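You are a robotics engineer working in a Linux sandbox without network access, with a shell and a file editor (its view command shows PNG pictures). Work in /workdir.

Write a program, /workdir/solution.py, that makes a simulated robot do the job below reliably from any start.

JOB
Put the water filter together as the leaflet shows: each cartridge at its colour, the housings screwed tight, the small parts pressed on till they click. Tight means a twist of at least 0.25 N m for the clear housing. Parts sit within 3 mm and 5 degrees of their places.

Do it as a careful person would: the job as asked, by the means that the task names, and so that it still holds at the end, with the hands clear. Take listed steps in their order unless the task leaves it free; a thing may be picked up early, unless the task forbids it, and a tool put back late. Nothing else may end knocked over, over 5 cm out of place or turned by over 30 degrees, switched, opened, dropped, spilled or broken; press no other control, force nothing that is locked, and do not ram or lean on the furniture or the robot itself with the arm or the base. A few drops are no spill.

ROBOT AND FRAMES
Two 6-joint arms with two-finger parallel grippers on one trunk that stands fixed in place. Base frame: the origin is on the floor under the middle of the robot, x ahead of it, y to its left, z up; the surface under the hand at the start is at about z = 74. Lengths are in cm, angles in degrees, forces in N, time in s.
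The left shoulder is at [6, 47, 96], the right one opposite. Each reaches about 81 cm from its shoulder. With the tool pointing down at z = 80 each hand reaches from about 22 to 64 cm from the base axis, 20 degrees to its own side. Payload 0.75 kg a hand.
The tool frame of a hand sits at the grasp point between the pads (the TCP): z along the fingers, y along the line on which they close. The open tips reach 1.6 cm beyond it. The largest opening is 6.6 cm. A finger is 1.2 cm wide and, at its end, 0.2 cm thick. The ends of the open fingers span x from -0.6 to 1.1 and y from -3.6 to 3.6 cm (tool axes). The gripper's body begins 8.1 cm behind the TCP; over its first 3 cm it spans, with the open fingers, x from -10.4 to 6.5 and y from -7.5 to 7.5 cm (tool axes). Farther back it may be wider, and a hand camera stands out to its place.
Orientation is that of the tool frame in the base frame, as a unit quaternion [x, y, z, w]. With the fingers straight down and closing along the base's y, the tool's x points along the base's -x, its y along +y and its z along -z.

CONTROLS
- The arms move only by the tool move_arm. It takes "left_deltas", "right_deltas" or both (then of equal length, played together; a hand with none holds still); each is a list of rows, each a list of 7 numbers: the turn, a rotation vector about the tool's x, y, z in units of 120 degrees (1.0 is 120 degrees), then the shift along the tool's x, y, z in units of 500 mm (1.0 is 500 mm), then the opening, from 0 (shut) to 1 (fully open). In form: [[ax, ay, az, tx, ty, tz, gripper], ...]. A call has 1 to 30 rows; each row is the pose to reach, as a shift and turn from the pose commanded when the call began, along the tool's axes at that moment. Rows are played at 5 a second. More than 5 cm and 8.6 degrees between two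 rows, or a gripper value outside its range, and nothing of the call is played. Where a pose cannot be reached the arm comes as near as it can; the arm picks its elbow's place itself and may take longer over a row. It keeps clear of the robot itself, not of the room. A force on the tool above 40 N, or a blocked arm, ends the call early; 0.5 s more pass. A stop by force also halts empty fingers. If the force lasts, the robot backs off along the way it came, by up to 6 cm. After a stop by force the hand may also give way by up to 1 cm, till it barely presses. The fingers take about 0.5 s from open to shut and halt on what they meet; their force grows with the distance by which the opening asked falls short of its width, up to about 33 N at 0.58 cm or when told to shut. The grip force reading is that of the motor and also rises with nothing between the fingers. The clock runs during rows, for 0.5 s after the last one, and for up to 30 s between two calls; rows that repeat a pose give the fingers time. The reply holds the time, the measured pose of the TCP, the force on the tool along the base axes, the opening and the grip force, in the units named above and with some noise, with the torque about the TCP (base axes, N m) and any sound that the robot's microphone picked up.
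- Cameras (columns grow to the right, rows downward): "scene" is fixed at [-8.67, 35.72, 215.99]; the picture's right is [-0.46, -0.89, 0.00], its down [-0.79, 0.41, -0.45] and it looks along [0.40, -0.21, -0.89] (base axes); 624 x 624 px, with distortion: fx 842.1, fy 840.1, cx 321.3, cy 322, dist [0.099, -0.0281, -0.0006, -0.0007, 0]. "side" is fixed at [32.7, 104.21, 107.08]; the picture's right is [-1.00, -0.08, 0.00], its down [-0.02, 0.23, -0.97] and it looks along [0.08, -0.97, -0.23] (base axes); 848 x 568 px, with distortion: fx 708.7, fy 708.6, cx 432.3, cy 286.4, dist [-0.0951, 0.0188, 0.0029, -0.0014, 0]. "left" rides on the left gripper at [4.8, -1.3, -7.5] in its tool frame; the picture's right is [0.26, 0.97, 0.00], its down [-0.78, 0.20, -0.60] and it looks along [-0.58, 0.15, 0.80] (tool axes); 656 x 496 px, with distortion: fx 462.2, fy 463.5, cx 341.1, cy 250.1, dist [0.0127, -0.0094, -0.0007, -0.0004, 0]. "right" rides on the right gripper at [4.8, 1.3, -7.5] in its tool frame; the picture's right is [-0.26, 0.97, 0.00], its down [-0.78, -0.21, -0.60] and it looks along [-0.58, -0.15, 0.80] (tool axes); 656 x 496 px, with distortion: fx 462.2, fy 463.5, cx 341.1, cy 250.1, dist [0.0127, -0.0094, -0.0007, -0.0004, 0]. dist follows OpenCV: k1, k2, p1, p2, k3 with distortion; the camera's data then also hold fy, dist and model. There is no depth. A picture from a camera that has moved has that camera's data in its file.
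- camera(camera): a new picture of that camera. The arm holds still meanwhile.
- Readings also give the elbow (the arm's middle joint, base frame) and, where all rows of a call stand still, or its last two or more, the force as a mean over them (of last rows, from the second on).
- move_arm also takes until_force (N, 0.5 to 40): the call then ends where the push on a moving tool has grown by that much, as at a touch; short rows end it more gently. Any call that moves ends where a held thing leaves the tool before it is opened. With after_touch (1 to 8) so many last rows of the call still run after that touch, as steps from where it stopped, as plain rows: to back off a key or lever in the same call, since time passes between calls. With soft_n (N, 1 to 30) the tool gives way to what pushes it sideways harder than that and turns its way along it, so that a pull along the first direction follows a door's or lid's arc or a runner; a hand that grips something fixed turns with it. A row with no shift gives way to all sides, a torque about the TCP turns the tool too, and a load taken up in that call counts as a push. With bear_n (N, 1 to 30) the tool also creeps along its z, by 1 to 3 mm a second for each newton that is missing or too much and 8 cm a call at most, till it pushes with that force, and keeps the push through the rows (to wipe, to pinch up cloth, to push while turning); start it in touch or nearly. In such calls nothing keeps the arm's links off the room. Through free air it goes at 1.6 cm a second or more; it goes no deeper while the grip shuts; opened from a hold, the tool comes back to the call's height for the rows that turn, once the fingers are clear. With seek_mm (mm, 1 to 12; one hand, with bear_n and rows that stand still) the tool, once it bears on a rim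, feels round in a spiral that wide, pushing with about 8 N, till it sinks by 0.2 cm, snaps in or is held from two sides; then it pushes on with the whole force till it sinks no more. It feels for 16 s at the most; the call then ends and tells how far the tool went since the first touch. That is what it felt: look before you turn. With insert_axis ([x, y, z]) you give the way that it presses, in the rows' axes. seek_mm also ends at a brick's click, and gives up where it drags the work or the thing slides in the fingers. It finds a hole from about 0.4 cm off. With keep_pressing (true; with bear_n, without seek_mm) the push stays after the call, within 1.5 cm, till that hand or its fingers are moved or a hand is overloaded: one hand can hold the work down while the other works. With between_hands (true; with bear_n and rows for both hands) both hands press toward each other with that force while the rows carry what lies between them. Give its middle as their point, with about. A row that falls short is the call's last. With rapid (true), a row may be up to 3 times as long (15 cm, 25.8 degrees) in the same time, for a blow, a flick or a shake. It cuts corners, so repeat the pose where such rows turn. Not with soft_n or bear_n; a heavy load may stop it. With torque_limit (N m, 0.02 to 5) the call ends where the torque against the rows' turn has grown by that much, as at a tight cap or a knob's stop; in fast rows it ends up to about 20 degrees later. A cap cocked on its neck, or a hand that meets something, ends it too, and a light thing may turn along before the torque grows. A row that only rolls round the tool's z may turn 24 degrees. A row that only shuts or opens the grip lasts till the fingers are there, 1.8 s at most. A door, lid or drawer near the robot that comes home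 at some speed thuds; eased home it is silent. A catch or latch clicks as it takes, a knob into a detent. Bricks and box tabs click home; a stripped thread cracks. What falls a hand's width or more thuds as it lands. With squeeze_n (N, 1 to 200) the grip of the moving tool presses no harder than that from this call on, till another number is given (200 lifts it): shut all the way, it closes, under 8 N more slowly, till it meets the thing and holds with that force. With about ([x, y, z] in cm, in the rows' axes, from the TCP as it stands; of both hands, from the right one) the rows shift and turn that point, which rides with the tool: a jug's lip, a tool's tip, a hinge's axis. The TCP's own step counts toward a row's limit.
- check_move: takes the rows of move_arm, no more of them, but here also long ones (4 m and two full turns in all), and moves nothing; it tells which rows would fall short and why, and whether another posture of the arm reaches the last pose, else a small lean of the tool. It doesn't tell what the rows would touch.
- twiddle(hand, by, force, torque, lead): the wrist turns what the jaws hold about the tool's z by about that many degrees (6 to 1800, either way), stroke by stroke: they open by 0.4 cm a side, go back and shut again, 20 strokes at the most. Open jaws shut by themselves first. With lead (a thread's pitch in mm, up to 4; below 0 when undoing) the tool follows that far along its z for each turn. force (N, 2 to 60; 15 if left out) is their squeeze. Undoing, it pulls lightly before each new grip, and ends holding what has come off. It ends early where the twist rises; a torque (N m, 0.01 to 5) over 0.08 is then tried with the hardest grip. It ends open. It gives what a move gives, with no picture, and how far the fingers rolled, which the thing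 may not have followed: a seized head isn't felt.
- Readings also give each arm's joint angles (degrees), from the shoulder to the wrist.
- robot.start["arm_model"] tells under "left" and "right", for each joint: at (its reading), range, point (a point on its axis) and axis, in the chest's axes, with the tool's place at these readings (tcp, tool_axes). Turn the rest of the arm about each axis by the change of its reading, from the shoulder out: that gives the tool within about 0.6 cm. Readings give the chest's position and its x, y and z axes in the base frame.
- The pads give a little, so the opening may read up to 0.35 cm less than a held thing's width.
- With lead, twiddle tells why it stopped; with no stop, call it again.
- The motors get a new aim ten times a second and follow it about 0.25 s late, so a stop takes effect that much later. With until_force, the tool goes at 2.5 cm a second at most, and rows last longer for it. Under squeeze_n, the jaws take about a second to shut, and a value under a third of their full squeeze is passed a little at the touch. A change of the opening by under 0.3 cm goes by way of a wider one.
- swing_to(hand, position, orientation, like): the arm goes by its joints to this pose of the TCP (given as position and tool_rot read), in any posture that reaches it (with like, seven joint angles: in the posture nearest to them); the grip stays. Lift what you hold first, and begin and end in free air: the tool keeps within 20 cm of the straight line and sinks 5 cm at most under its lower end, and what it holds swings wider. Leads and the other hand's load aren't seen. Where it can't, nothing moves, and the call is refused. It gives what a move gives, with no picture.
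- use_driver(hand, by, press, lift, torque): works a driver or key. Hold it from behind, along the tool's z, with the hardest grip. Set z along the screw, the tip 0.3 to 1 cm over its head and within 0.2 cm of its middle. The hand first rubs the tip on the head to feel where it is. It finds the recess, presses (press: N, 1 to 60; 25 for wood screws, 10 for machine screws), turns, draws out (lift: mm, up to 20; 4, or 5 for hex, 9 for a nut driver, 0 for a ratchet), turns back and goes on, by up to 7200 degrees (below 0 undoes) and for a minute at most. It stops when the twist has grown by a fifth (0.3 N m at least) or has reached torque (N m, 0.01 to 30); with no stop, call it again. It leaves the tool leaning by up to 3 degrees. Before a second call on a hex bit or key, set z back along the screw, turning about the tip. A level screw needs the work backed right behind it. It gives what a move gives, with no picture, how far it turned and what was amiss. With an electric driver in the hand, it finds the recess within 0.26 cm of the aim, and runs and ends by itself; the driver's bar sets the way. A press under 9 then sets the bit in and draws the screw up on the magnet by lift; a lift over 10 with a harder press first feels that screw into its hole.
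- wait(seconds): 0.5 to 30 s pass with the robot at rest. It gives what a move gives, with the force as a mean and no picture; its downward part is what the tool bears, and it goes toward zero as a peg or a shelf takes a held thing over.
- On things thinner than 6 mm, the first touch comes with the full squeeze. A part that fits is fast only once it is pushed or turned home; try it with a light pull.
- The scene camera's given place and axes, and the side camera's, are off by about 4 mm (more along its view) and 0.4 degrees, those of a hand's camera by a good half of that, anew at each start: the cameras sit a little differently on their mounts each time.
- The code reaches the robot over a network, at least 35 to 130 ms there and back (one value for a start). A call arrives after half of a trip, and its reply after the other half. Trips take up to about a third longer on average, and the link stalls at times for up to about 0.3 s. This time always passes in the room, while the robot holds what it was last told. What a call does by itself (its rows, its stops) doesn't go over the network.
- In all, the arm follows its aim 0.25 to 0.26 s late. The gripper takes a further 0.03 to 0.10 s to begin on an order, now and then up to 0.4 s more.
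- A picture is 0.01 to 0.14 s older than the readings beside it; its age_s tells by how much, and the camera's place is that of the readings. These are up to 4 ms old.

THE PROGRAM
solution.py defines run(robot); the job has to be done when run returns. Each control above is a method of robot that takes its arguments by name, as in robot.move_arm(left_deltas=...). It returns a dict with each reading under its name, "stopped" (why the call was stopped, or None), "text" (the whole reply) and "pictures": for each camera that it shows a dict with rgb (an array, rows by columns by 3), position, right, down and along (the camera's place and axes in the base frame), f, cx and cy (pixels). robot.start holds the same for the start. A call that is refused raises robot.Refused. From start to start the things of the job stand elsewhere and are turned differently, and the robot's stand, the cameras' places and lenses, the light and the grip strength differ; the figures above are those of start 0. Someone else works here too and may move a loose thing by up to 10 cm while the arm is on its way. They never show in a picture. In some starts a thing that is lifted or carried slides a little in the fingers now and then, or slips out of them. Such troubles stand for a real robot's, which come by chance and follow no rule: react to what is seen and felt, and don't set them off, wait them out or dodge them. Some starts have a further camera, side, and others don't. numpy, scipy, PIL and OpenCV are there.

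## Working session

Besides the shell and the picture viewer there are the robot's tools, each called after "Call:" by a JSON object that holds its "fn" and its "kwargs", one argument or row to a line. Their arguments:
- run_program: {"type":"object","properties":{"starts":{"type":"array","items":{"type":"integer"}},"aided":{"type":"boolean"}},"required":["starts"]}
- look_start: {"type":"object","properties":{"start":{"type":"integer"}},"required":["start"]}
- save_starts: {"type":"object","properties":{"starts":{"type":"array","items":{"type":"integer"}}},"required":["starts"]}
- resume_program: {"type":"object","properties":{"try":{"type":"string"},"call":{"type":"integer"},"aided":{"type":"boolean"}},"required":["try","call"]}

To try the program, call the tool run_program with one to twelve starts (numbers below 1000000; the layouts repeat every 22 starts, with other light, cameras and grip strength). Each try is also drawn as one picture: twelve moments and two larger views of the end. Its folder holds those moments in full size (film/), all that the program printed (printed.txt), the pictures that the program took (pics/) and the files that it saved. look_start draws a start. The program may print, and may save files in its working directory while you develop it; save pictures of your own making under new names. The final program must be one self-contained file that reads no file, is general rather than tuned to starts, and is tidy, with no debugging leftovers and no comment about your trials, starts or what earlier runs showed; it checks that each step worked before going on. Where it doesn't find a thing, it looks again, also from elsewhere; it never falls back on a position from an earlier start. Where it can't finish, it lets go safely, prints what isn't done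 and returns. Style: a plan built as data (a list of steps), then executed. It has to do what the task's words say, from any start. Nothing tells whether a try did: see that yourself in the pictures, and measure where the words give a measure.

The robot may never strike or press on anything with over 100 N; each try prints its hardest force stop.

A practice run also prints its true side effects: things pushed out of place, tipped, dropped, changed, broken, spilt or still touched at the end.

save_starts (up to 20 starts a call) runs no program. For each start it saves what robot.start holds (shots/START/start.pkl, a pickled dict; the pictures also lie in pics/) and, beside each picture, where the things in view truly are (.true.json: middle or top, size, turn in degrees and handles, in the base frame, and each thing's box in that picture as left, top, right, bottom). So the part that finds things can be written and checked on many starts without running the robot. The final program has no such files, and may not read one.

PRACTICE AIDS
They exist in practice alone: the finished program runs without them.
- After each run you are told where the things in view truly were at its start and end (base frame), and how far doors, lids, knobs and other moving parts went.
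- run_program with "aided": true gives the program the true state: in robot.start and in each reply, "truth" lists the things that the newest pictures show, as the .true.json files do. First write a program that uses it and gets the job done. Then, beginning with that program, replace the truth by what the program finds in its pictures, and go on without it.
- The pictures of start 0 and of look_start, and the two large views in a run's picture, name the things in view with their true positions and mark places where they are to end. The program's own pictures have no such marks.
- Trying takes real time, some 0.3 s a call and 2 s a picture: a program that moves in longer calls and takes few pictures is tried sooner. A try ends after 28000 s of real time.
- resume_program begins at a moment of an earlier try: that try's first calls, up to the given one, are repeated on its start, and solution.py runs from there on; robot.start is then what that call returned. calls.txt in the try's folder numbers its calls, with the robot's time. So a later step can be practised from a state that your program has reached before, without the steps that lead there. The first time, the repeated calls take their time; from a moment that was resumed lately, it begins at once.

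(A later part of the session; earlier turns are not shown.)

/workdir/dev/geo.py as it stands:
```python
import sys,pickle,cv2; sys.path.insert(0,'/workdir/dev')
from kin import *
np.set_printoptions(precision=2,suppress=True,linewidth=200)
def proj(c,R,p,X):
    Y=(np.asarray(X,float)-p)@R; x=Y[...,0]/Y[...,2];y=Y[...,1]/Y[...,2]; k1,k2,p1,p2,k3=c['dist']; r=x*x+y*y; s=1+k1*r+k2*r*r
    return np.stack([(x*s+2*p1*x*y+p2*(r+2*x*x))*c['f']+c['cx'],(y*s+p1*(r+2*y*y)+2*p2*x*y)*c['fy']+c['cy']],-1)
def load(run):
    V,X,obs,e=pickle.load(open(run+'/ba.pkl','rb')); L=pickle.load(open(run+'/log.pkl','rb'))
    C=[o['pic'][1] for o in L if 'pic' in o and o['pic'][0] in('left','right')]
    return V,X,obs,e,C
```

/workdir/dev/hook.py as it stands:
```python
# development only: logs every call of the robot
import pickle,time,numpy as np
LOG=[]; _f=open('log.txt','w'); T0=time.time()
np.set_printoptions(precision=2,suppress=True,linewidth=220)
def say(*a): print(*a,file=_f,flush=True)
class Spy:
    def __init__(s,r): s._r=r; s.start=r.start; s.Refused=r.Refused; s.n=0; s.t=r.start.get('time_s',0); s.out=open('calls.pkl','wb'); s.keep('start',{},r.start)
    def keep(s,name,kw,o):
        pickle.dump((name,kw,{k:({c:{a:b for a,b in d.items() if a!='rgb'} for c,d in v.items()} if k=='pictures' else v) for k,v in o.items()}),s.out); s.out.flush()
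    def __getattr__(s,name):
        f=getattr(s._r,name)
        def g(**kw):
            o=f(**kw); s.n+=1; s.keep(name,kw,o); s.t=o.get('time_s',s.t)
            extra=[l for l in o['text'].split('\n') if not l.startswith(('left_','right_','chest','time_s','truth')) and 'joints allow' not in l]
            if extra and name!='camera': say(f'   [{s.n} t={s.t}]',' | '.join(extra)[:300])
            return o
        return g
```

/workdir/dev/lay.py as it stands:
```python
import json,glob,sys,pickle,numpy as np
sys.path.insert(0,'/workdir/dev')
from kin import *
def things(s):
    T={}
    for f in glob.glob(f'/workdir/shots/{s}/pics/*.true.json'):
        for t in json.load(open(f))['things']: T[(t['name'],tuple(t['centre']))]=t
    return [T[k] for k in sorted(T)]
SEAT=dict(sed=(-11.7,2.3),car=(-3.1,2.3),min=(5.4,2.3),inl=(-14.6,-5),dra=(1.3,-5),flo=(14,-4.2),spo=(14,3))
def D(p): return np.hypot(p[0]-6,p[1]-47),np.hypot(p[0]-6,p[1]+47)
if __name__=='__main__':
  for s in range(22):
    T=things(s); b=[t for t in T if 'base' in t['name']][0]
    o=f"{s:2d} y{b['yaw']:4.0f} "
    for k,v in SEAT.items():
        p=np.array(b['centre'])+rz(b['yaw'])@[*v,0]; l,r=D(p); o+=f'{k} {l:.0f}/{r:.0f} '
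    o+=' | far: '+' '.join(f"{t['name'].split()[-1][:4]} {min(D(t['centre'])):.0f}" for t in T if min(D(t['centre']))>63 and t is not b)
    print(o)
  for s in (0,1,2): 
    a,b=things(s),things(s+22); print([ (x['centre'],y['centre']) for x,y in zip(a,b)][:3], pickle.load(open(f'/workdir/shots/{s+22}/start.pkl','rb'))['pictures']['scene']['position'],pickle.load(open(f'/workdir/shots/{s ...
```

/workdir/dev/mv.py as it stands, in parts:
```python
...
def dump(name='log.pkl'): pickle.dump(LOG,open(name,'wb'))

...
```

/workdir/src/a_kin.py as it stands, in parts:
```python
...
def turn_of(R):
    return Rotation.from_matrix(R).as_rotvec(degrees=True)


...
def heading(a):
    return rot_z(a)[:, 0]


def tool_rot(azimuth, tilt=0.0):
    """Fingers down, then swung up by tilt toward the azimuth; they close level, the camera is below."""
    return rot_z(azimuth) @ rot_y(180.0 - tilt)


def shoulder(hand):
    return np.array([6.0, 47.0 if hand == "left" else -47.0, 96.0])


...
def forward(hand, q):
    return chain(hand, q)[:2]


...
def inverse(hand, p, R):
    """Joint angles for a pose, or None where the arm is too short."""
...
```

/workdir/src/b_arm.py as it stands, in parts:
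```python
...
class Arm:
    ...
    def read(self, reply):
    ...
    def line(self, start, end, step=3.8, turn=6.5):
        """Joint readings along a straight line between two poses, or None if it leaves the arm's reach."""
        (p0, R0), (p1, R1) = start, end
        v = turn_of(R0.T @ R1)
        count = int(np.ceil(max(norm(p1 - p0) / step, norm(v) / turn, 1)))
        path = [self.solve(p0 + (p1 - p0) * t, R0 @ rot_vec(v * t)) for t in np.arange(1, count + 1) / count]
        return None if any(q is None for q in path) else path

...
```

View /workdir/pics/s1.png

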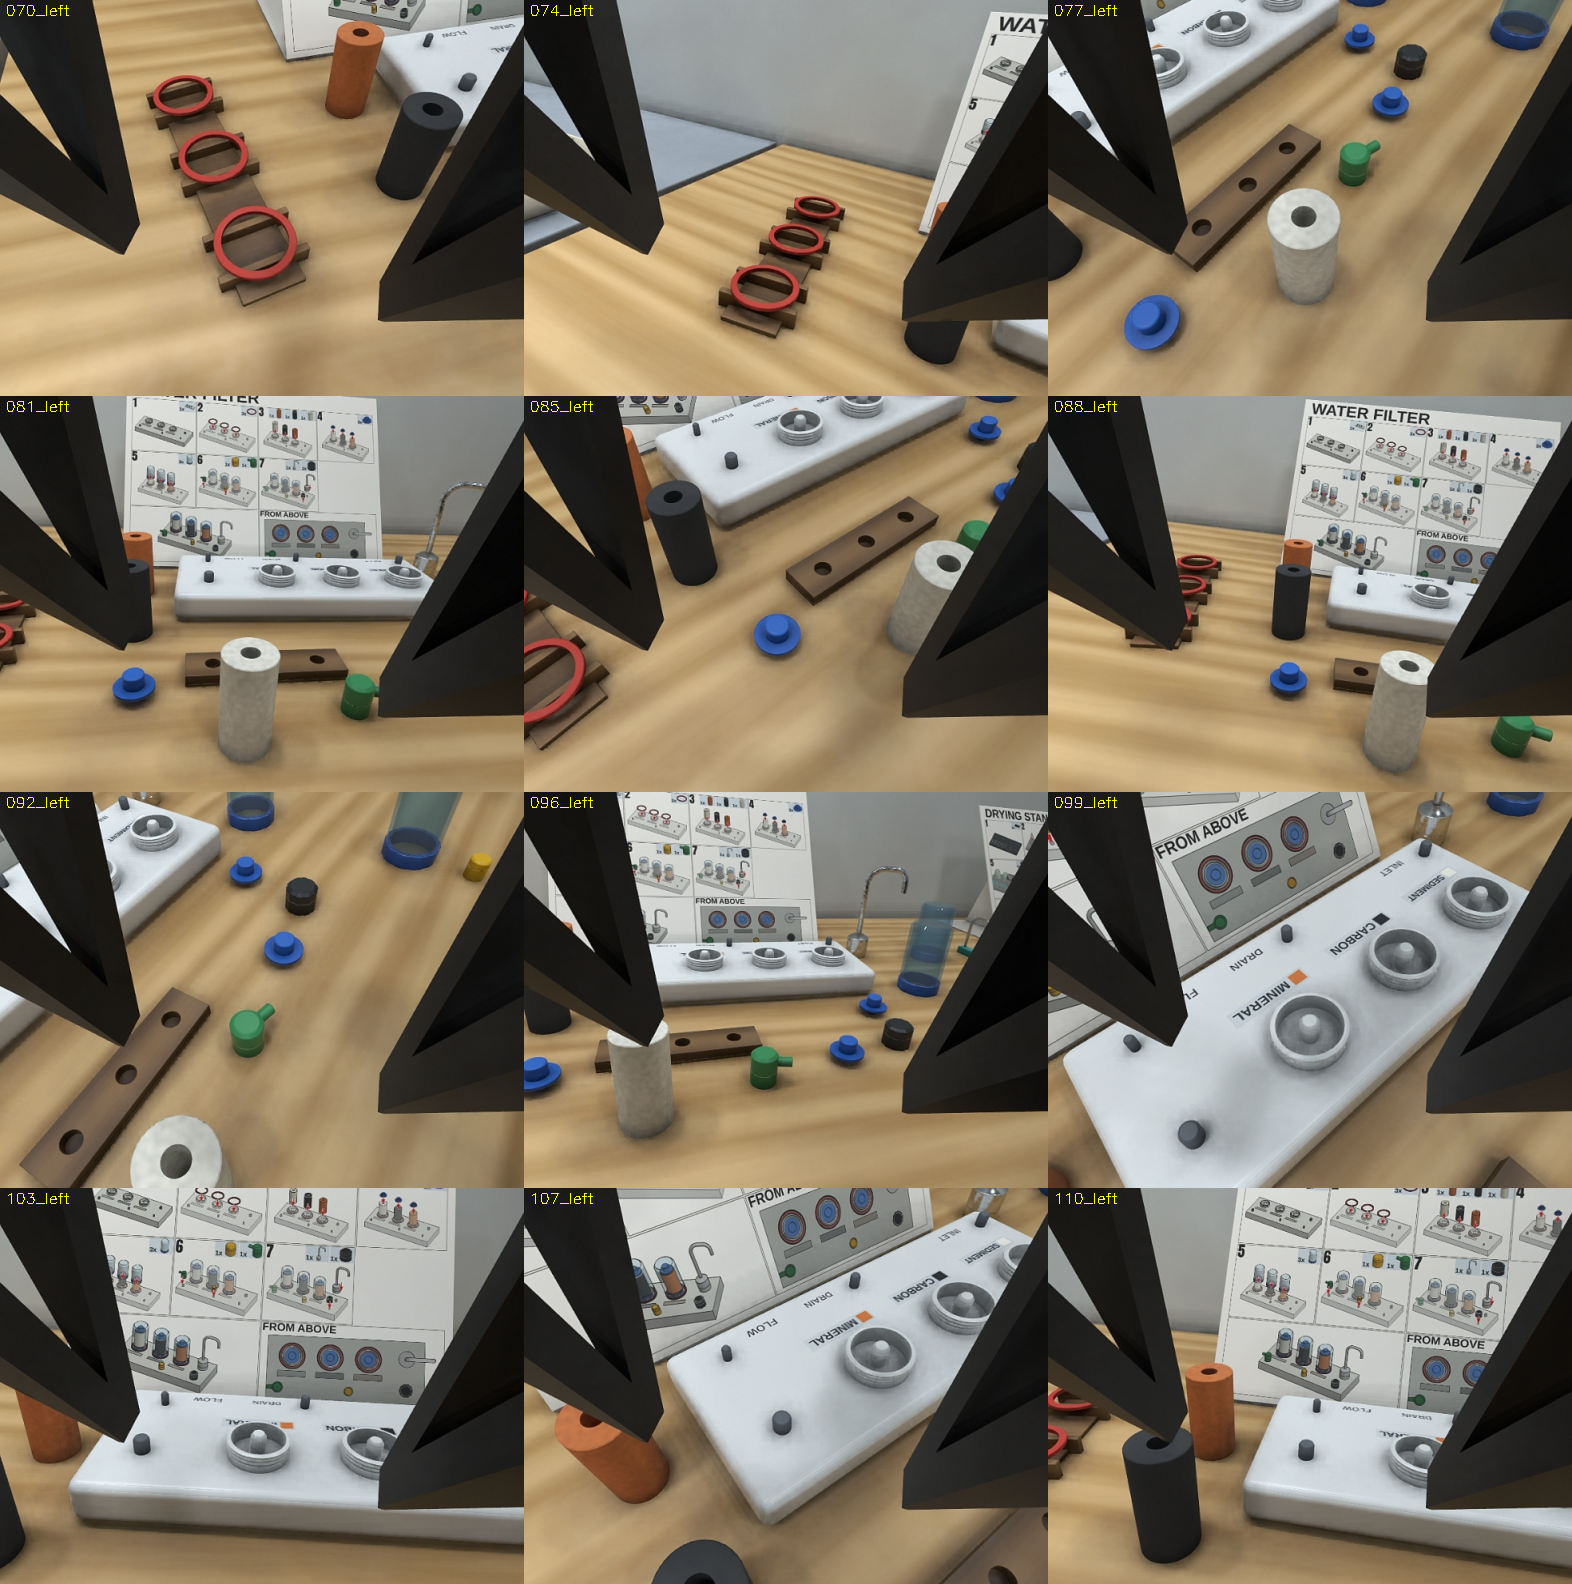

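View /workdir/pics/s2.png

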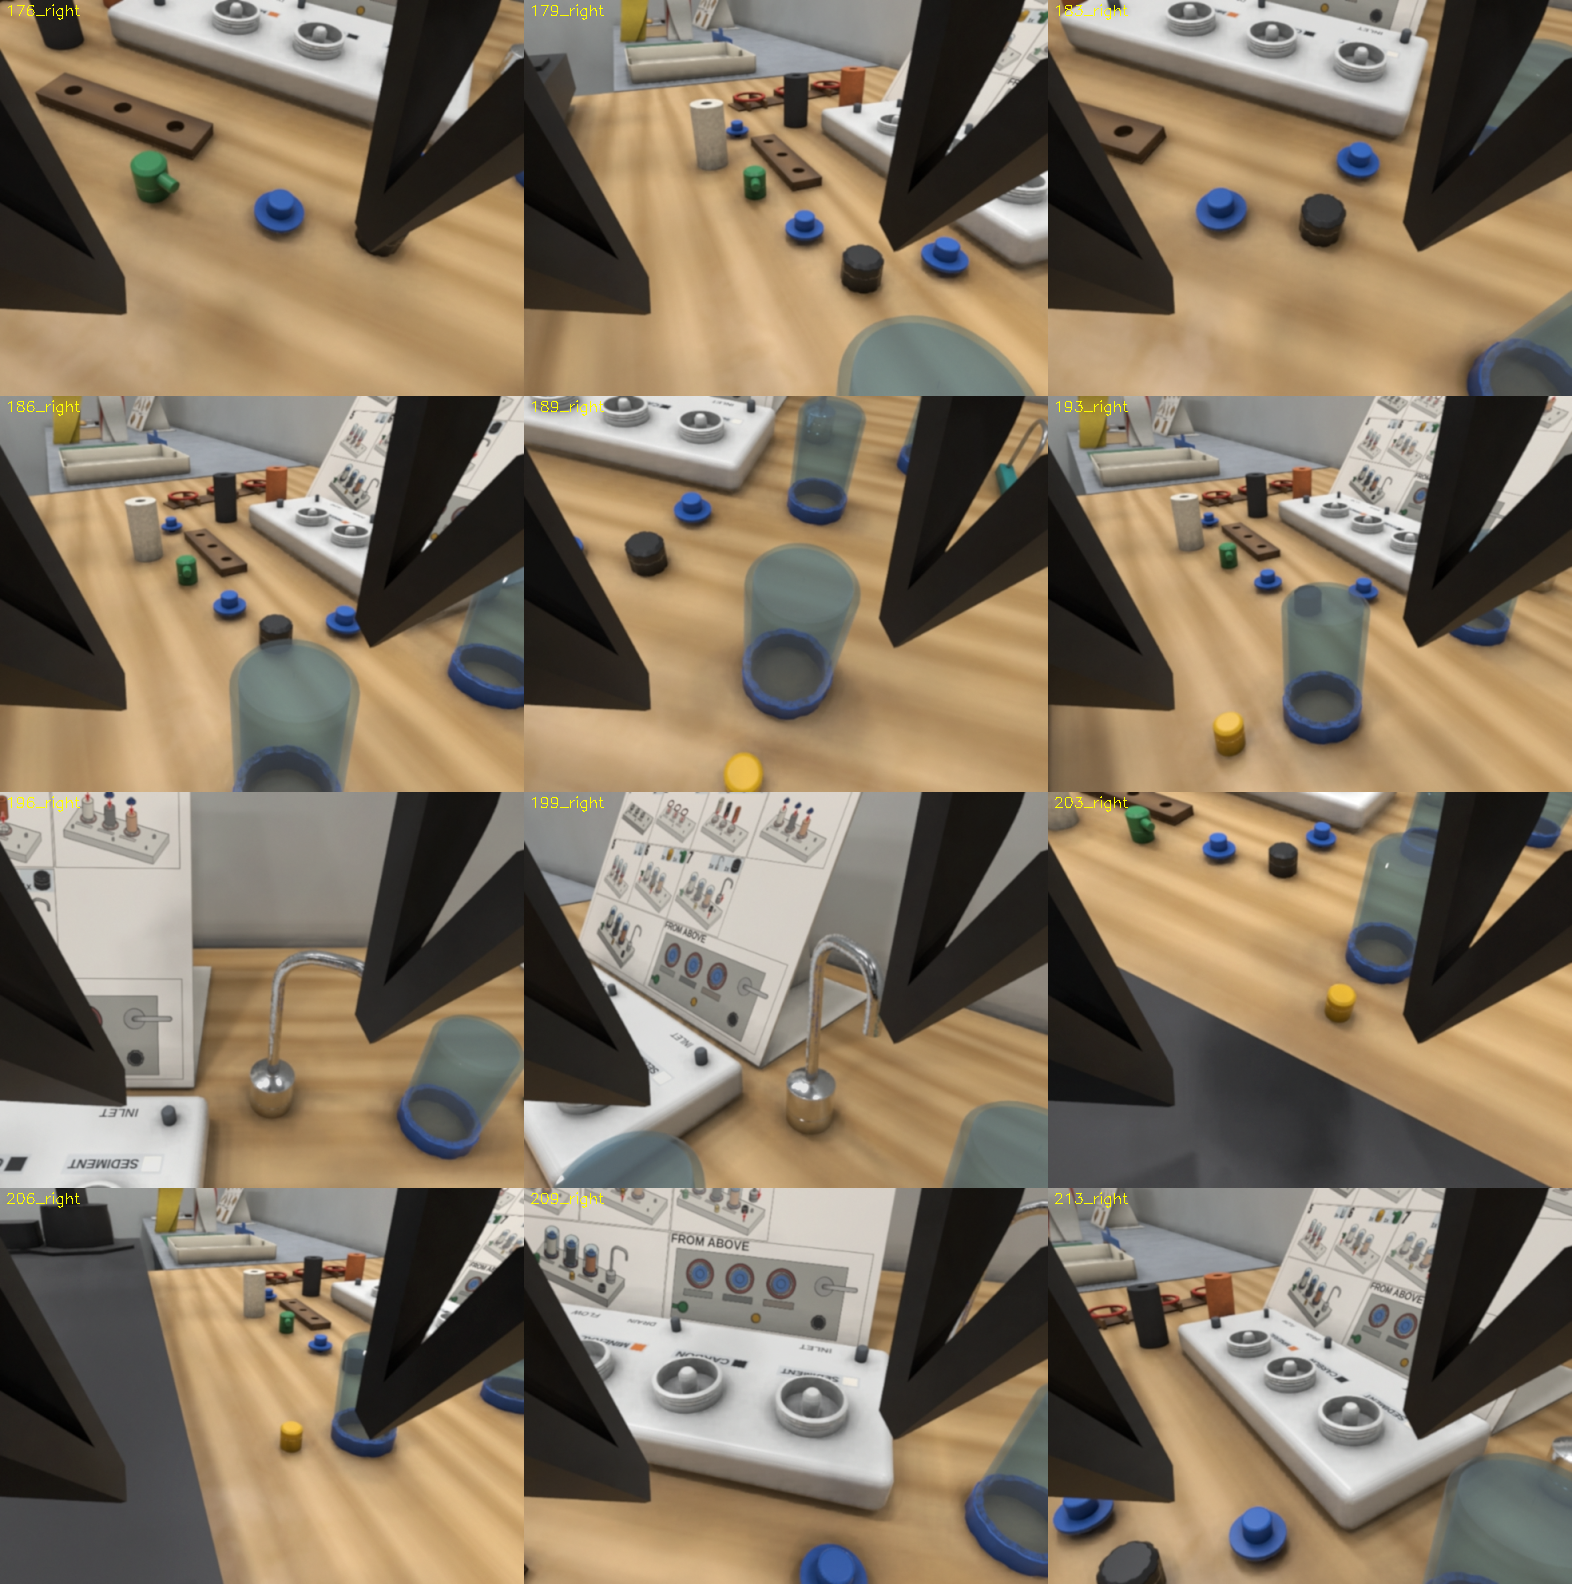

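```bash
cd /workdir; python3 dev/lay.py | head -22; cat runs/009_start3/log.txt | tail -14; python3 - <<'E'
import cv2,numpy as np
ims=[cv2.imread(f'/workdir/runs/009_start3/pics/{n}_side.png') for n in('067','071','074')]
ims=[np.clip((im/255.)**.55*255,0,255).astype(np.uint8) for im in ims]
print(ims[0].shape)
cv2.imwrite('/workdir/pics/s.png',np.hstack([im[:,150:750] for im in ims]))
E
```

```text
 0 y -86 sed 63/83 car 68/77 min 74/72 inl 55/81 dra 65/69 flo 76/62 spo 80/68  | far: 
 1 y -90 sed 65/78 car 70/72 min 76/67 inl 57/76 dra 68/64 flo 78/57 spo 83/63  | far: cart 64 hous 72 cart 74
 2 y  92 sed 73/68 car 67/74 min 62/80 inl 80/73 dra 70/82 flo 63/91 spo 57/86  | far: cap 66 knob 69
 3 y  88 sed 71/69 car 65/75 min 61/81 inl 78/72 dra 69/83 flo 63/92 spo 56/88  | far: hous 63 spou 69
 4 y -90 sed 59/86 car 64/79 min 69/73 inl 51/84 dra 60/71 flo 70/63 spo 75/68  | far: hous 67 seal 64
 5 y  91 sed 71/71 car 66/77 min 61/83 inl 79/75 dra 69/85 flo 63/94 spo 56/89  | far: hous 64 cart 70 seal 66
 6 y -97 sed 64/87 car 67/80 min 72/74 inl 56/86 dra 63/72 flo 72/63 spo 77/68  | far: hous 67 cart 66
 7 y -89 sed 75/69 car 81/64 min 87/60 inl 67/65 dra 80/56 flo 91/51 spo 95/58  | far: hous 69 cart 64 seal 65
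 8 y -87 sed 61/87 car 66/81 min 71/76 inl 54/85 dra 63/73 flo 73/65 spo 77/71  | far: hous 66
 9 y -90 sed 77/77 car 83/72 min 89/68 inl 70/73 dra 81/63 flo 91/58 spo 96/65  | far: cart 69 seal 68
10 y -94 sed 60/87 car 64/81 min 68/74 inl 52/86 dra 60/73 flo 69/63 spo 74/68  | far: hous 67 seal 66
11 y -94 sed 66/97 car 68/91 min 72/84 inl 58/96 dra 63/83 flo 71/73 spo 77/79  | far: hous 64 hous 66 cart 64
12 y -93 sed 65/87 car 69/81 min 73/75 inl 57/85 dra 65/72 flo 74/64 spo 79/70  | far: hous 70 cart 76
13 y -94 sed 65/81 car 69/74 min 74/68 inl 57/79 dra 66/66 flo 75/58 spo 80/64  | far: cart 63 seal 64
14 y -91 sed 75/74 car 80/69 min 86/64 inl 67/71 dra 78/60 flo 89/55 spo 93/62  | far: hous 69 cart 64
15 y -92 sed 64/79 car 69/72 min 75/67 inl 57/76 dra 67/64 flo 77/56 spo 82/62  | far: hous 67 cart 70 seal 67
16 y -97 sed 73/75 car 77/69 min 83/63 inl 65/73 dra 75/60 flo 84/53 spo 89/59  | far: cart 67 cart 74
17 y -94 sed 62/87 car 65/80 min 70/74 inl 54/86 dra 62/72 flo 70/63 spo 76/69  | far: hous 67
18 y -89 sed 71/69 car 78/64 min 84/60 inl 64/66 dra 77/55 flo 88/50 spo 92/57  | far: hous 66 cart 64 seal 69
19 y -90 sed 61/88 car 65/82 min 70/76 inl 53/86 dra 61/74 flo 70/65 spo 76/71  | far: hous 63 seal 68
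20 y -94 sed 74/73 car 79/67 min 85/63 inl 66/70 dra 77/59 flo 87/53 spo 92/59  | far: hous 72 cart 71 seal 66
21 y -90 sed 60/86 car 64/80 min 69/74 inl 52/84 dra 61/72 flo 70/63 spo 75/69  | far: hous 66 cart 70
       [ 1.,  0., -0.],
       [-0.,  0., -1.]]))
bar [42.84 15.78 76.49] [-8.   5.4 29.3] [-0.    3.15  0.63 -0.34 -0.72  0.45]
   [72 t=88.6] stops so far: 1, the hardest at 40 N | stopped in row 3 (left hand): the force on the tool passed its limit at 40 N (the readings are from after the stop); the commanded pose is now the measured one
bar [42.97 15.65 76.57] [ 0.9 -2.1  1.9] [0. 0. 0. 0. 0. 0.]
   [73 t=90.2] stops so far: 1, the hardest at 40 N | stopped in row 3 (left hand): the force on the tool changed by as much as was asked; the commanded pose now lies on the row's line, as far along as the tool got
bar [43.31 15.53 76.57] [ 0.5 -1.2  6.7] [0. 0. 0. 0. 0. 0.]
   [74 t=91.8] stops so far: 1, the hardest at 40 N
bar [43.69 15.47 76.51] [-5.2  2.7 10.1] [ 0.94  1.26 -0.46  0.41 -0.19  0.19]
   [75 t=93.4] stops so far: 1, the hardest at 40 N
bar [44.01 15.45 76.51] [-7.1  1.5 14.4] [ 1.73  1.96 -0.9   0.57 -0.12  0.42]
   [76 t=94.9] stops so far: 1, the hardest at 40 N
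bar [44.94 15.48 76.5 ] [-8.1  0.6 18.3] [ 2.18  2.23 -0.51  0.56 -0.09  0.73]
   [78 t=96.4] stops so far: 1, the hardest at 40 N
(568, 848, 3)
```

View /workdir/pics/s.png

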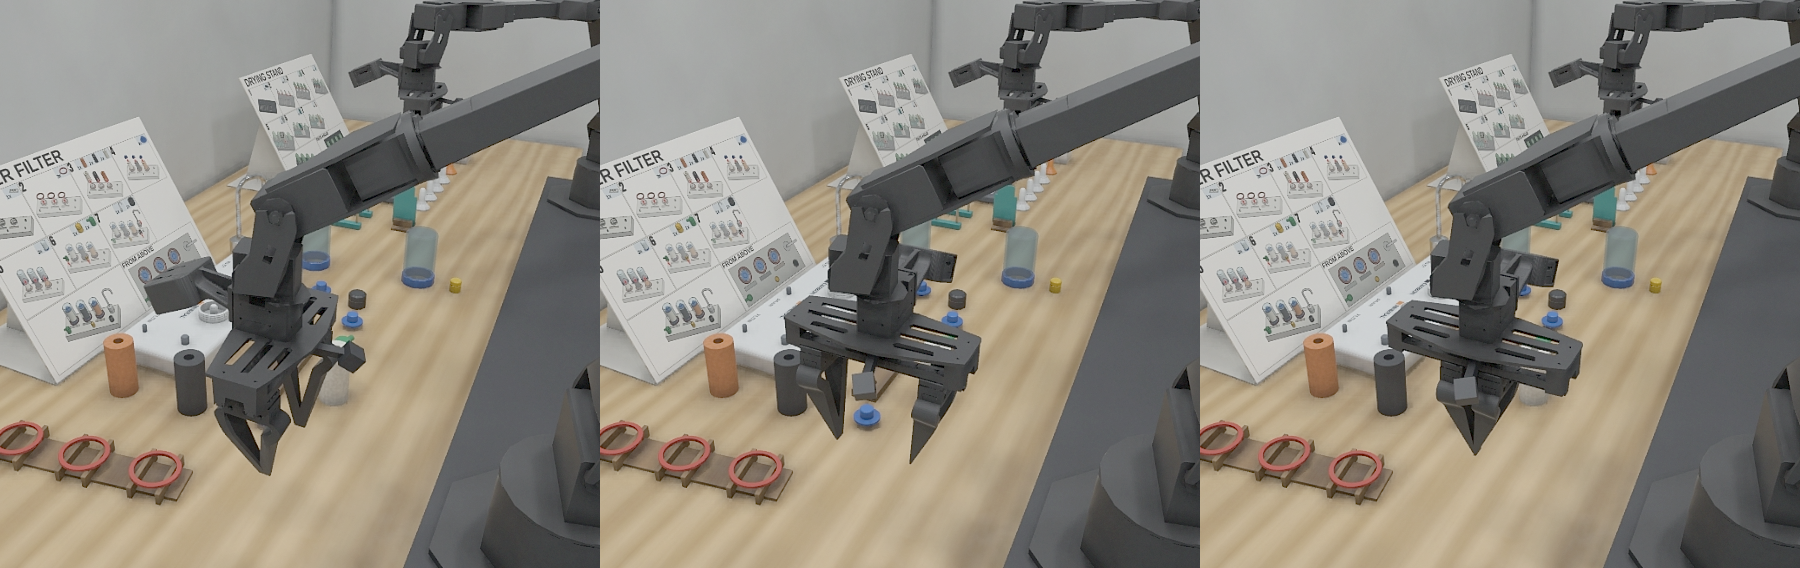

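```bash
cd /workdir; cat > dev/grip.py <<'E'
import sys,pickle,cv2,numpy as np
sys.path.insert(0,'/workdir/dev')
from geo import proj
exec(open('/workdir/src/a_kin.py').read())
f=open('/workdir/runs/009_start3/calls.pkl','rb'); C=[]
while 1:
    try: C.append(pickle.load(f))
    except EOFError: break
out=[];names=iter(('067','071','074'))
def box(x0,x1,y0,y1,z0,z1):
    P=np.array(list(itertools.product((x0,x1),(y0,y1),(z0,z1))));return [(P[i],P[j]) for i in range(8) for j in range(i) if bin(i^j).count('1')==1]
for n,kw,o in C:
    if 'left_position' in o: last=o
    if n=='camera' and kw['camera']=='side':
        c=o['pictures']['side']; j=last['left_joint angles']; q=np.array([-j[0],j[1],j[3],-j[4],j[5],-j[6]])+[-.5,0.13,0.3,2.89,0.83,-0.19]
        p,R=forward('left',q); Rc=np.array([c['right'],c['down'],c['along']]).T
        im=cv2.imread(f'/workdir/runs/009_start3/pics/{next(names)}_side.png'); im=np.clip((im/255.)**.5*255,0,255).astype(np.uint8)
        S=3;x0,y0=290,190; im=cv2.resize(im[y0:y0+300,x0:x0+260],None,fx=S,fy=S,interpolation=cv2.INTER_CUBIC)
        h=last['left_opening']/2
        E=box(-2.6,3.4,-7.5,7.5,-11,-8.1)+box(4.2,6.5,-2.4,-.2,-9.6,-7.4)+box(-10.4,-4,-2.2,2.2,-14,-9)
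        for s in(1,-1):
            tip=[(-.6,h,1.6),(.6,h,1.6)]; root=[(-2.3,h,-4.5),(2.3,h,-4.5),(2.3,h+2.3,-4.5),(-2.3,h+2.3,-4.5)]
            T=np.array(tip+root)*[1,s,1]
            E+=[(T[a],T[b]) for a,b in((0,1),(0,2),(0,5),(1,3),(1,4),(2,3),(3,4),(4,5),(5,2))]
        for a,b in E:
            u=(proj(c,Rc,np.array(c['position']),p+np.array([a,b])@R.T)-[x0,y0]+.5)*S+np.array(eval(sys.argv[1]))
            cv2.line(im,tuple(u[0].round().astype(int)),tuple(u[1].round().astype(int)),(0,255,255),1,cv2.LINE_AA)
        out.append(im)
cv2.imwrite('/workdir/pics/s.png',np.hstack(out[:2]))
E
python3 dev/grip.py 0,0
```

```text
(no output)
```

View /workdir/pics/s.png

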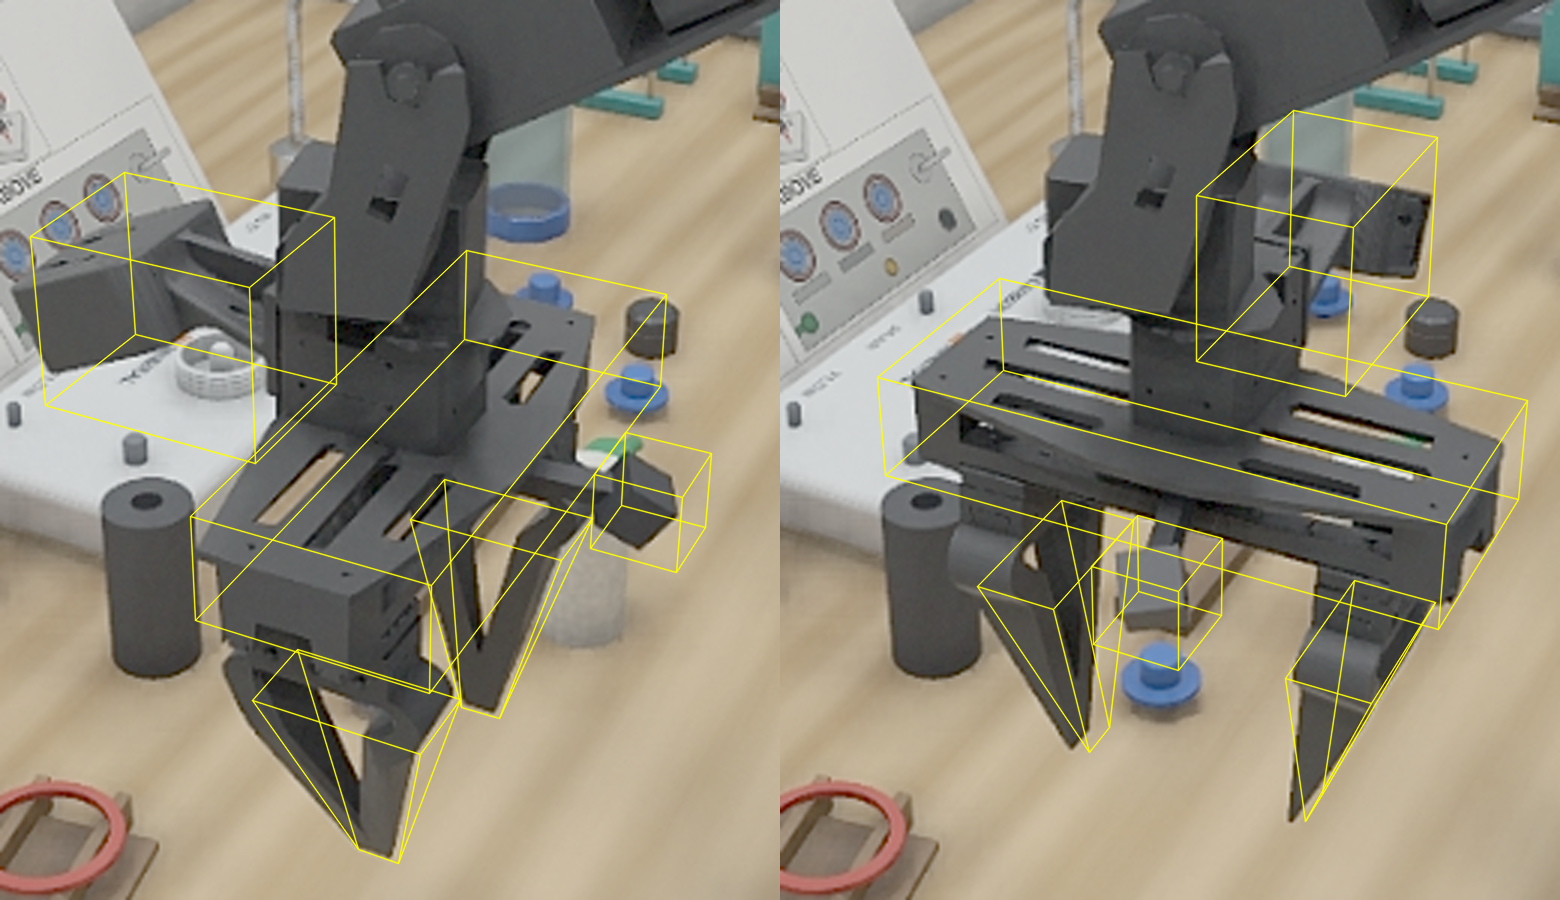

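```bash
cd /workdir; for s in 3 25; do head -34 runs/009_start$s/log.txt | cut -c1-150; done; python3 - <<'E'
import pickle
f=open('/workdir/runs/009_start3/calls.pkl','rb'); C=[]
for i in range(4): C.append(pickle.load(f))
print(C[2][2]['text']); print(C[2][2].keys())
E
```

```text
1797920301.525762
D44 arrive [ 0.04 -0.25  0.21] down [0.07 0.35 0.09] [ 0.25 -0.23  0.23]
     [0.04 0.01 0.1 ] [-0.32 -0.23  0.06] lead [ 0.91  0.93 -0.7   1.    0.5  -0.58] e [ 0.12  0.38 -0.5   0.72  0.15 -0.45]
  then [-0.03  0.01  0.01] [-0.03 -0.1   0.11]
D36 arrive [-0.06 -0.02 -0.14] down [-0.07  0.05  0.01] [-0.11  0.39  0.26]
     [ 0.21 -0.12  0.17] [-0.23 -0.42 -0.15] lead [ 0.64  0.99  1.   -1.    1.    0.91] e [ 0.12  0.23  0.42 -0.2  -0.11 -0.07]
     [-0.16 -0.04  0.08] [ 0.03  0.43 -0.22] lead [ 0.44  0.92 -1.    1.   -1.    1.  ] e [ 0.07  0.19 -0.4  -0.35 -0.25  0.25]
     [0.09 0.23 0.02] [ 0.49 -0.1  -0.01] lead [-0.37  0.89 -0.82 -1.    1.    1.  ] e [-0.13  0.18 -0.31  0.03  0.32  0.01]
     [ 0.03 -0.03  0.01] [-0.15 -0.02  0.2 ] lead [ 1.    0.88 -0.81  1.    1.    0.91] e [ 0.22  0.17 -0.3   0.03  0.2  -0.01]
  then [-0.12  0.01 -0.1 ] [0.08 0.23 0.18]
D65 arrive [-0.08 -0.4   0.77] down [-0.03  0.74  0.13] [-0.16  0.21  1.17]
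     [ 0.06 -0.21  0.11] [-0.1  -0.18 -0.55] lead [ 1.   -0.66 -0.41  1.    1.   -1.  ] e [ 0.01 -1.97  0.38  0.85 -0.7  -0.26]
     [-0.02  0.25 -0.05] [-0.29  0.16  0.08] lead [-1.   -0.58 -1.   -1.   -1.    1.  ] e [-0.1  -1.88  0.02  0.37 -0.5   0.3 ]
     [-0.02 -0.24 -0.15] [-0.25  0.19  0.09] lead [ 1.  -0.5 -0.8 -1.  -1.   1. ] e [ 0.01 -1.81  0.12  0.7  -0.58 -0.37]
     [ 0.01  0.11 -0.06] [0.09 0.13 0.06] lead [-1.    0.77  0.45 -1.   -0.74 -1.  ] e [-0.28 -0.53  0.75  0.67 -0.5  -0.64]
     [ 0.02 -0.03 -0.02] [ 0.2   0.09 -0.24] lead [ 0.4   0.99  0.41  1.   -1.   -0.18] e [ 0.07 -0.3   0.73  0.95 -0.6  -0.43]
  then [ 0.07 -0.07 -0.1 ] [-0.19  0.03  0.15]
D59 arrive [ 0.    0.08 -0.27] down [-0.18 -0.15  0.1 ] [ 0.07 -0.33  0.03]
     [0.19 0.   0.36] [ 0.   -1.23  0.11] lead [-0.54 -0.68  1.   -0.27  1.   -0.78] e [-0.37 -1.93  1.13  0.52 -0.56 -0.5 ]
     [-0.22  0.07 -0.19] [0.12 0.16 0.07] lead [-0.42 -1.   -1.    0.4  -1.   -0.89] e [-0.34 -2.19  0.61  0.6  -0.67 -0.53]
     [ 0.22 -0.01  0.1 ] [-0.26 -0.86 -0.02] lead [-0.11 -0.78  1.    1.    1.   -0.4 ] e [-0.26 -1.99  0.87  0.51 -0.3  -0.4 ]
     [-0.3   0.06 -0.66] [-0.06  0.58 -0.02] lead [ 0.93 -0.71 -1.   -0.06 -1.    0.9 ] e [-0.   -1.92  1.05  0.39 -0.98 -0.08]
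     [0.33 0.01 0.33] [-0.21 -1.12 -0.03] lead [ 1.    0.79  1.   -1.    1.    1.  ] e [ 0.05 -0.54  0.82  0.36 -0.32 -0.02]
  then [-0.2   0.16 -0.31] [ 0.2   0.34 -0.04]
D66 arrive [ 0.    0.08 -0.21] down [0.13 0.17 0.29] [-0.    0.05 -0.13]
     [-0.05  0.11 -0.07] [ 0.18  0.48 -0.  ] lead [ 1.  -0.6 -1.  -1.  -1.   1. ] e [ 0.2  -1.86  0.5   0.31 -0.66  0.22]
     [ 0.05 -0.11 -0.02] [ 0.07 -0.08  0.01] lead [ 1.   -0.59 -0.7   0.82  1.    1.  ] e [ 0.07 -1.85  0.65  0.53 -0.66 -0.02]
     [-0.06  0.17 -0.12] [0.21 0.56 0.04] lead [-1.    0.73 -0.9  -0.56 -1.   -1.  ] e [-0.16 -0.49  0.55  0.36 -0.62 -0.16]
     [ 0.21 -0.27  0.41] [-0.11 -0.53 -0.  ] lead [1.   0.74 1.   1.   1.   1.  ] e [-0.   -0.48  0.8   0.77 -0.42 -0.53]
     [0.06 0.13 0.05] [ 0.07  0.41 -0.05] lead [-1.   -0.55 -1.    1.   -1.   -1.  ] e [-0.18 -1.8  -0.24  0.33 -0.65 -0.41]
  then [-0.01  0.22 -0.19] [ 0.22  0.06 -0.02]
D35 arrive [ 0.24 -0.16 -0.23] down [-0.08  0.15 -0.02] [-0.01  0.25  0.06]
     [0.15 0.   0.22] [-0.45 -0.21 -0.1 ] lead [ 1.    0.81  1.    1.    1.   -1.  ] e [ 0.15  0.24  0.05  0.64  0.37 -0.4 ]
     [-0.14 -0.03 -0.07] [-0.01  0.13 -0.05] lead [ 1.   -0.77 -1.   -1.    1.    1.  ] e [-0.04 -0.7  -0.29  0.72  0.03 -0.33]
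1797920299.8592858
D44 arrive [-0.06 -0.22  0.25] down [0.12 0.36 0.06] [ 0.09 -0.07  0.01]
     [-0.11  0.04  0.1 ] [-0.45  0.56  0.59] lead [ 1.    0.98 -0.89  1.   -1.    1.  ] e [ 0.21  0.25 -0.39  0.57  0.11 -0.21]
     [ 0.08 -0.08  0.11] [-0.1  -0.1  -0.01] lead [ 1.    0.9  -0.95 -1.    1.   -1.  ] e [ 0.06  0.19 -0.42  0.53  0.37 -0.77]
     [ 0.09  0.05 -0.  ] [-0.13 -0.17 -0.33] lead [-0.05  0.91 -1.   -1.    1.   -1.  ] e [-0.2   0.2  -0.44  0.42  0.14 -0.26]
     [-0.04  0.13 -0.04] [0.09 0.02 0.29] lead [ 1.    0.96 -1.    0.87 -0.48  1.  ] e [ 0.07  0.23 -0.34  0.65 -0.31 -0.22]
     [0.04 0.04 0.07] [ 0.05 -0.2   0.08] lead [ 1.    0.91  0.4   1.    0.94 -0.81] e [ 0.1   0.2   0.36  0.72  0.12 -0.67]
  then [ 0.05 -0.14  0.08] [-0.2  -0.07 -0.3 ]
D36 arrive [-0.01 -0.15 -0.13] down [-0.04  0.14  0.05] [-0.15  0.22 -0.29]
     [-0.03 -0.03  0.07] [-0.27 -0.02 -0.07] lead [ 1.   -0.64  0.96 -0.36  0.72  1.  ] e [ 0.12 -0.57  0.32 -0.21  0.44  0.24]
  then [-0.01  0.   -0.1 ] [ 0.03  0.01 -0.02]
D65 arrive [-0.   -0.23  0.94] down [0.08 0.66 0.37] [ 0.09 -0.59  0.27]
     [-0.02 -0.28  0.13] [-0.15 -0.17 -0.65] lead [ 1.   -0.58 -0.85  1.   -0.33 -1.  ] e [-0.14 -1.8  -0.53  1.03 -0.19 -0.15]
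     [ 0.03  0.29 -0.34] [-0.5  -0.07  0.32] lead [-1.  -1.  -0.6 -1.   1.   1. ] e [-0.2  -1.86 -0.4   0.48 -0.21  0.16]
     [-0.15 -0.18 -0.32] [ 0.02  0.49 -0.43] lead [ 1.    0.65  0.88 -1.   -1.   -0.47] e [-0.03 -0.19  0.34  0.76 -0.27 -0.21]
     [0.14 0.18 0.21] [-0.21 -0.69  0.24] lead [-1.  1.  1. -1.  1.  1.] e [-0.22 -0.15  0.68  0.6  -0.55  0.  ]
     [-0.1  -0.16  0.06] [ 0.19  0.11 -0.22] lead [ 1.   -0.63 -0.86 -1.   -1.   -1.  ] e [-0.06 -1.8  -0.25  0.99 -0.5  -0.54]
  then [ 0.04  0.07 -0.07] [-0.05  0.08 -0.11]
time_s: 3.4
left_position: [49.16, 39.05, 90.92]
left_tool_rot: [0.089, 0.996, -0.002, -0.001]
left_contact_force: [-0.5, 0.1, 1.3]
left_torque: [0.03, 0.08, 0.0]
left_opening: 6.61
left_finger_force: 0.1
left_joint angles: [10.3, 20.5, 0.0, 91.3, 0.3, 68.4, 0.0]
left_elbow: [21.62, 44.34, 121.8]
right_position: [34.28, -7.98, 99.7]
right_tool_rot: [-0.003, 1.0, -0.007, -0.005]
right_contact_force: [-1.0, -1.1, -0.9]
right_torque: [0.05, -0.08, 0.03]
right_opening: 6.62
right_finger_force: 0.1
right_joint angles: [54.1, 26.1, 0.0, 65.2, 0.0, 89.7, 53.7]
right_elbow: [16.93, -31.84, 120.24]
left joints allow a turn about the tool's z of: [170.0, -170.0]
chest position: [-0.0, -0.01, 96.01]
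chest axes: [[1.0, 0.0, 0.0], [0.0, 1.0, 0.0], [0.0, 0.0, 1.0]]
dict_keys(['stopped', 'text', 'time_s', 'left_position', 'left_tool_rot', 'left_contact_force', 'left_torque', 'left_opening', 'left_finger_force', 'left_joint angles', 'left_elbow', 'right_position', 'right_tool_rot', 'right_contact_force', 'right_torque', 'right_opening', 'right_finger_force', 'right_joint angles', 'right_elbow', "left joints allow a turn about the tool's z of", 'chest position', 'chest axes', 'pictures'])
```

```bash
cd /workdir; cat > solution.py <<'E'
import sys; sys.path.insert(0,'/workdir/dev')
from hook import *
for f in ('a_kin','b_arm'): exec(compile(open(f'/workdir/src/{f}.py').read(),f,'exec'))
def run(robot):
    robot=Spy(robot); rng=np.random.default_rng(0); D=[]
    A={h:Arm(robot,h) for h in HANDS}
    for k,(d,tl,daz) in enumerate(((36,0,0),(55,0,0),(50,45,20),(68,45,0))):
        for h,a in A.items():
            az=-12 if h=='left' else 12
            p=shoulder(h)+heading(az)*d; p[2]=95; R=tool_rot(az+daz,tl)
            a.read(robot.swing_to(hand=h,position=p.tolist(),orientation=Rotation.from_matrix(R).as_quat().tolist()))
            a.aim=inverse(h,p,R); a.q0=a.aim.copy()
        amp=np.array([.6,1.4,.9,.8,.7,.7]); per=np.array([16,24,20,12,14,18])
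        for i in range(48):
            kw={}
            for h,a in A.items():
                new=a.q0+amp*(np.abs(((i+1)/per*4-1)%4-2)-1)
                p0,R0=forward(h,a.aim); p,R=forward(h,new); a.aim=new
                kw[h+'_deltas']=[[float(v) for v in (*turn_of(R0.T@R)/120,*R0.T@(p-p0)/50,1)]]*2
            o=robot.move_arm(**kw)
            for h,a in A.items(): a.read(o); D.append((k,h,a.aim.copy(),a.q.copy(),a.force,a.torque,o[h+'_position']))
    pickle.dump(D,open('D.pkl','wb'))
E
```

```text
(no output)
```

Call:
{"fn": "run_program", "kwargs": {
  "starts": [3,25]
}}

```text
start 3: the program ran to its end; ended at 212 s after 200 calls; force stops 0; side effects: none; picture: runs/010_start3/film.png
truly, at the start (base frame, cm): filter base middle [60.0, 10.2, 76.7], turned 88.0 degrees; red seal middle [47.9, 45.4, 75.8], turned 99.0 degrees; sediment cartridge middle [35.6, 22.1, 77.9], turned 91.0 degrees; blue end cap middle [48.1, -4.2, 75.1], turned 84.0 degrees; red seal middle [56.8, 46.8, 75.8], turned 99.0 degrees; carbon cartridge middle [51.4, 32.0, 77.9], turned 90.0 degrees; blue end cap middle [41.2, 30.6, 75.1], turned 130.0 degrees; red seal middle [65.6, 48.3, 75.8], turned 99.0 degrees; mineral cartridge middle [61.7, 32.7, 77.9], turned 73.0 degrees; blue end cap middle [39.7, 3.5, 75.1], turned 116.0 degrees; clear housing middle [34.4, -16.4, 78.8], turned 87.0 degrees; clear housing middle [53.7, -14.9, 78.8], turned 97.0 degrees; clear housing middle [65.6, -25.5, 78.8], turned -40.0 degrees; swan neck spout middle [67.2, -14.5, 81.8], turned -116.0 degrees; flow knob middle [41.2, -3.2, 75.2], turned -112.0 degrees; green inlet elbow middle [37.9, 11.8, 75.5], turned 75.0 degrees
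truly, at the end (base frame, cm): filter base middle [60.0, 10.2, 76.7], turned 88.0 degrees; red seal middle [47.9, 45.4, 75.8], turned 99.0 degrees; sediment cartridge middle [35.6, 22.1, 77.9], turned 91.0 degrees; blue end cap middle [48.1, -4.2, 75.1], turned 84.0 degrees; red seal middle [56.8, 46.8, 75.8], turned 99.0 degrees; carbon cartridge middle [51.4, 32.0, 77.9], turned 90.0 degrees; blue end cap middle [41.2, 30.6, 75.1], turned 130.0 degrees; red seal middle [65.6, 48.3, 75.8], turned 99.0 degrees; mineral cartridge middle [61.7, 32.7, 77.9], turned 73.0 degrees; blue end cap middle [39.7, 3.5, 75.1], turned 116.0 degrees; clear housing middle [34.4, -16.4, 78.8], turned 87.0 degrees; clear housing middle [53.7, -14.9, 78.8], turned 97.0 degrees; clear housing middle [65.6, -25.5, 78.8], turned -40.0 degrees; swan neck spout middle [67.2, -14.5, 81.8], turned -116.0 degrees; flow knob middle [41.2, -3.2, 75.2], turned -112.0 degrees; green inlet elbow middle [37.9, 11.8, 75.5], turned 75.0 degrees

start 25: the program ran to its end; ended at 217 s after 200 calls; force stops 0; side effects: none; picture: runs/010_start25/film.png
truly, at the start (base frame, cm): filter base middle [60.0, 10.2, 76.7], turned 88.0 degrees; red seal middle [47.9, 45.4, 75.8], turned 99.0 degrees; sediment cartridge middle [35.6, 22.1, 77.9], turned 91.0 degrees; blue end cap middle [48.1, -4.3, 75.1], turned 84.0 degrees; red seal middle [56.8, 46.8, 75.8], turned 99.0 degrees; carbon cartridge middle [51.4, 32.0, 77.9], turned 90.0 degrees; blue end cap middle [41.3, 30.6, 75.1], turned 130.0 degrees; red seal middle [65.7, 48.2, 75.8], turned 99.0 degrees; mineral cartridge middle [61.7, 32.7, 77.9], turned 73.0 degrees; blue end cap middle [39.7, 3.5, 75.1],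 turned 116.0 degrees; clear housing middle [34.4, -16.4, 78.8], turned 86.0 degrees; clear housing middle [53.7, -15.0, 78.8], turned 97.0 degrees; clear housing middle [65.6, -25.5, 78.8], turned -40.0 degrees; swan neck spout middle [67.2, -14.6, 81.8], turned -116.0 degrees; flow knob middle [41.2, -3.2, 75.2], turned -112.0 degrees; green inlet elbow middle [37.9, 11.8, 75.5], turned 75.0 degrees
truly, at the end (base frame, cm): filter base middle [60.0, 10.2, 76.7], turned 88.0 degrees; red seal middle [47.9, 45.4, 75.8], turned 99.0 degrees; sediment cartridge middle [35.6, 22.1, 77.9], turned 91.0 degrees; blue end cap middle [48.1, -4.3, 75.1], turned 84.0 degrees; red seal middle [56.8, 46.8, 75.8], turned 99.0 degrees; carbon cartridge middle [51.4, 32.0, 77.9], turned 90.0 degrees; blue end cap middle [41.3, 30.6, 75.1], turned 130.0 degrees; red seal middle [65.7, 48.2, 75.8], turned 99.0 degrees; mineral cartridge middle [61.7, 32.7, 77.9], turned 73.0 degrees; blue end cap middle [39.7, 3.5, 75.1], turned 116.0 degrees; clear housing middle [34.4, -16.4, 78.8], turned 86.0 degrees; clear housing middle [53.7, -15.0, 78.8], turned 97.0 degrees; clear housing middle [65.6, -25.5, 78.8], turned -40.0 degrees; swan neck spout middle [67.2, -14.6, 81.8], turned -116.0 degrees; flow knob middle [41.2, -3.2, 75.2], turned -112.0 degrees; green inlet elbow middle [37.9, 11.8, 75.5], turned 75.0 degrees
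```

```bash
cd /workdir; cat > dev/plot.py <<'E'
import cv2,numpy as np
def panel(series,w=260,h=200,title='',lim=None):
    im=np.full((h,w,3),255,np.uint8); P=np.vstack([np.c_[x,y] for x,y in series]); lo,hi=(P.min(0),P.max(0)) if lim is None else map(np.array,lim); hi=np.maximum(hi,lo+1e-6)
    f=lambda p:((p-lo)/(hi-lo)*[w-20,-(h-30)]+[10,h-10]).astype(np.int32)
    z=f(np.zeros(2)); cv2.line(im,(0,int(z[1])),(w,int(z[1])),(200,200,200)); cv2.line(im,(int(z[0]),0),(int(z[0]),h),(200,200,200))
    for (x,y),c in zip(series,[(0,0,220),(220,0,0),(0,150,0),(0,140,200),(150,0,150),(90,90,90)]*9): cv2.polylines(im,[f(np.c_[x,y])],False,c,1,cv2.LINE_AA)
    cv2.putText(im,f'{title} y {lo[1]:.2f}..{hi[1]:.2f}',(4,12),0,.4,(0,0,0)); cv2.rectangle(im,(0,0),(w-1,h-1),(0,0,0)); return im
E
python3 - <<'E'
import sys,pickle; sys.path.insert(0,'/workdir/dev')
from plot import *
np.set_printoptions(precision=2,suppress=True,linewidth=200)
rows=[]
for k in range(4):
    row=[]
    for j in range(6):
        S=[]
        for s in (3,25):
            D=pickle.load(open(f'/workdir/runs/010_start{s}/D.pkl','rb'))
            for h in('left','right'):
                a=np.array([d[2][j] for d in D if d[0]==k and d[1]==h]); q=np.array([d[3][j] for d in D if d[0]==k and d[1]==h]); m=(a.max()+a.min())/2
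                S.append((a-m,q-m))
        row.append(panel(S,title=f'p{k} j{j+1} x+-{a.max()-m:.1f}'))
    rows.append(np.hstack(row))
cv2.imwrite('/workdir/pics/s.png',np.vstack(rows))
E
```

```text
(no output)
```

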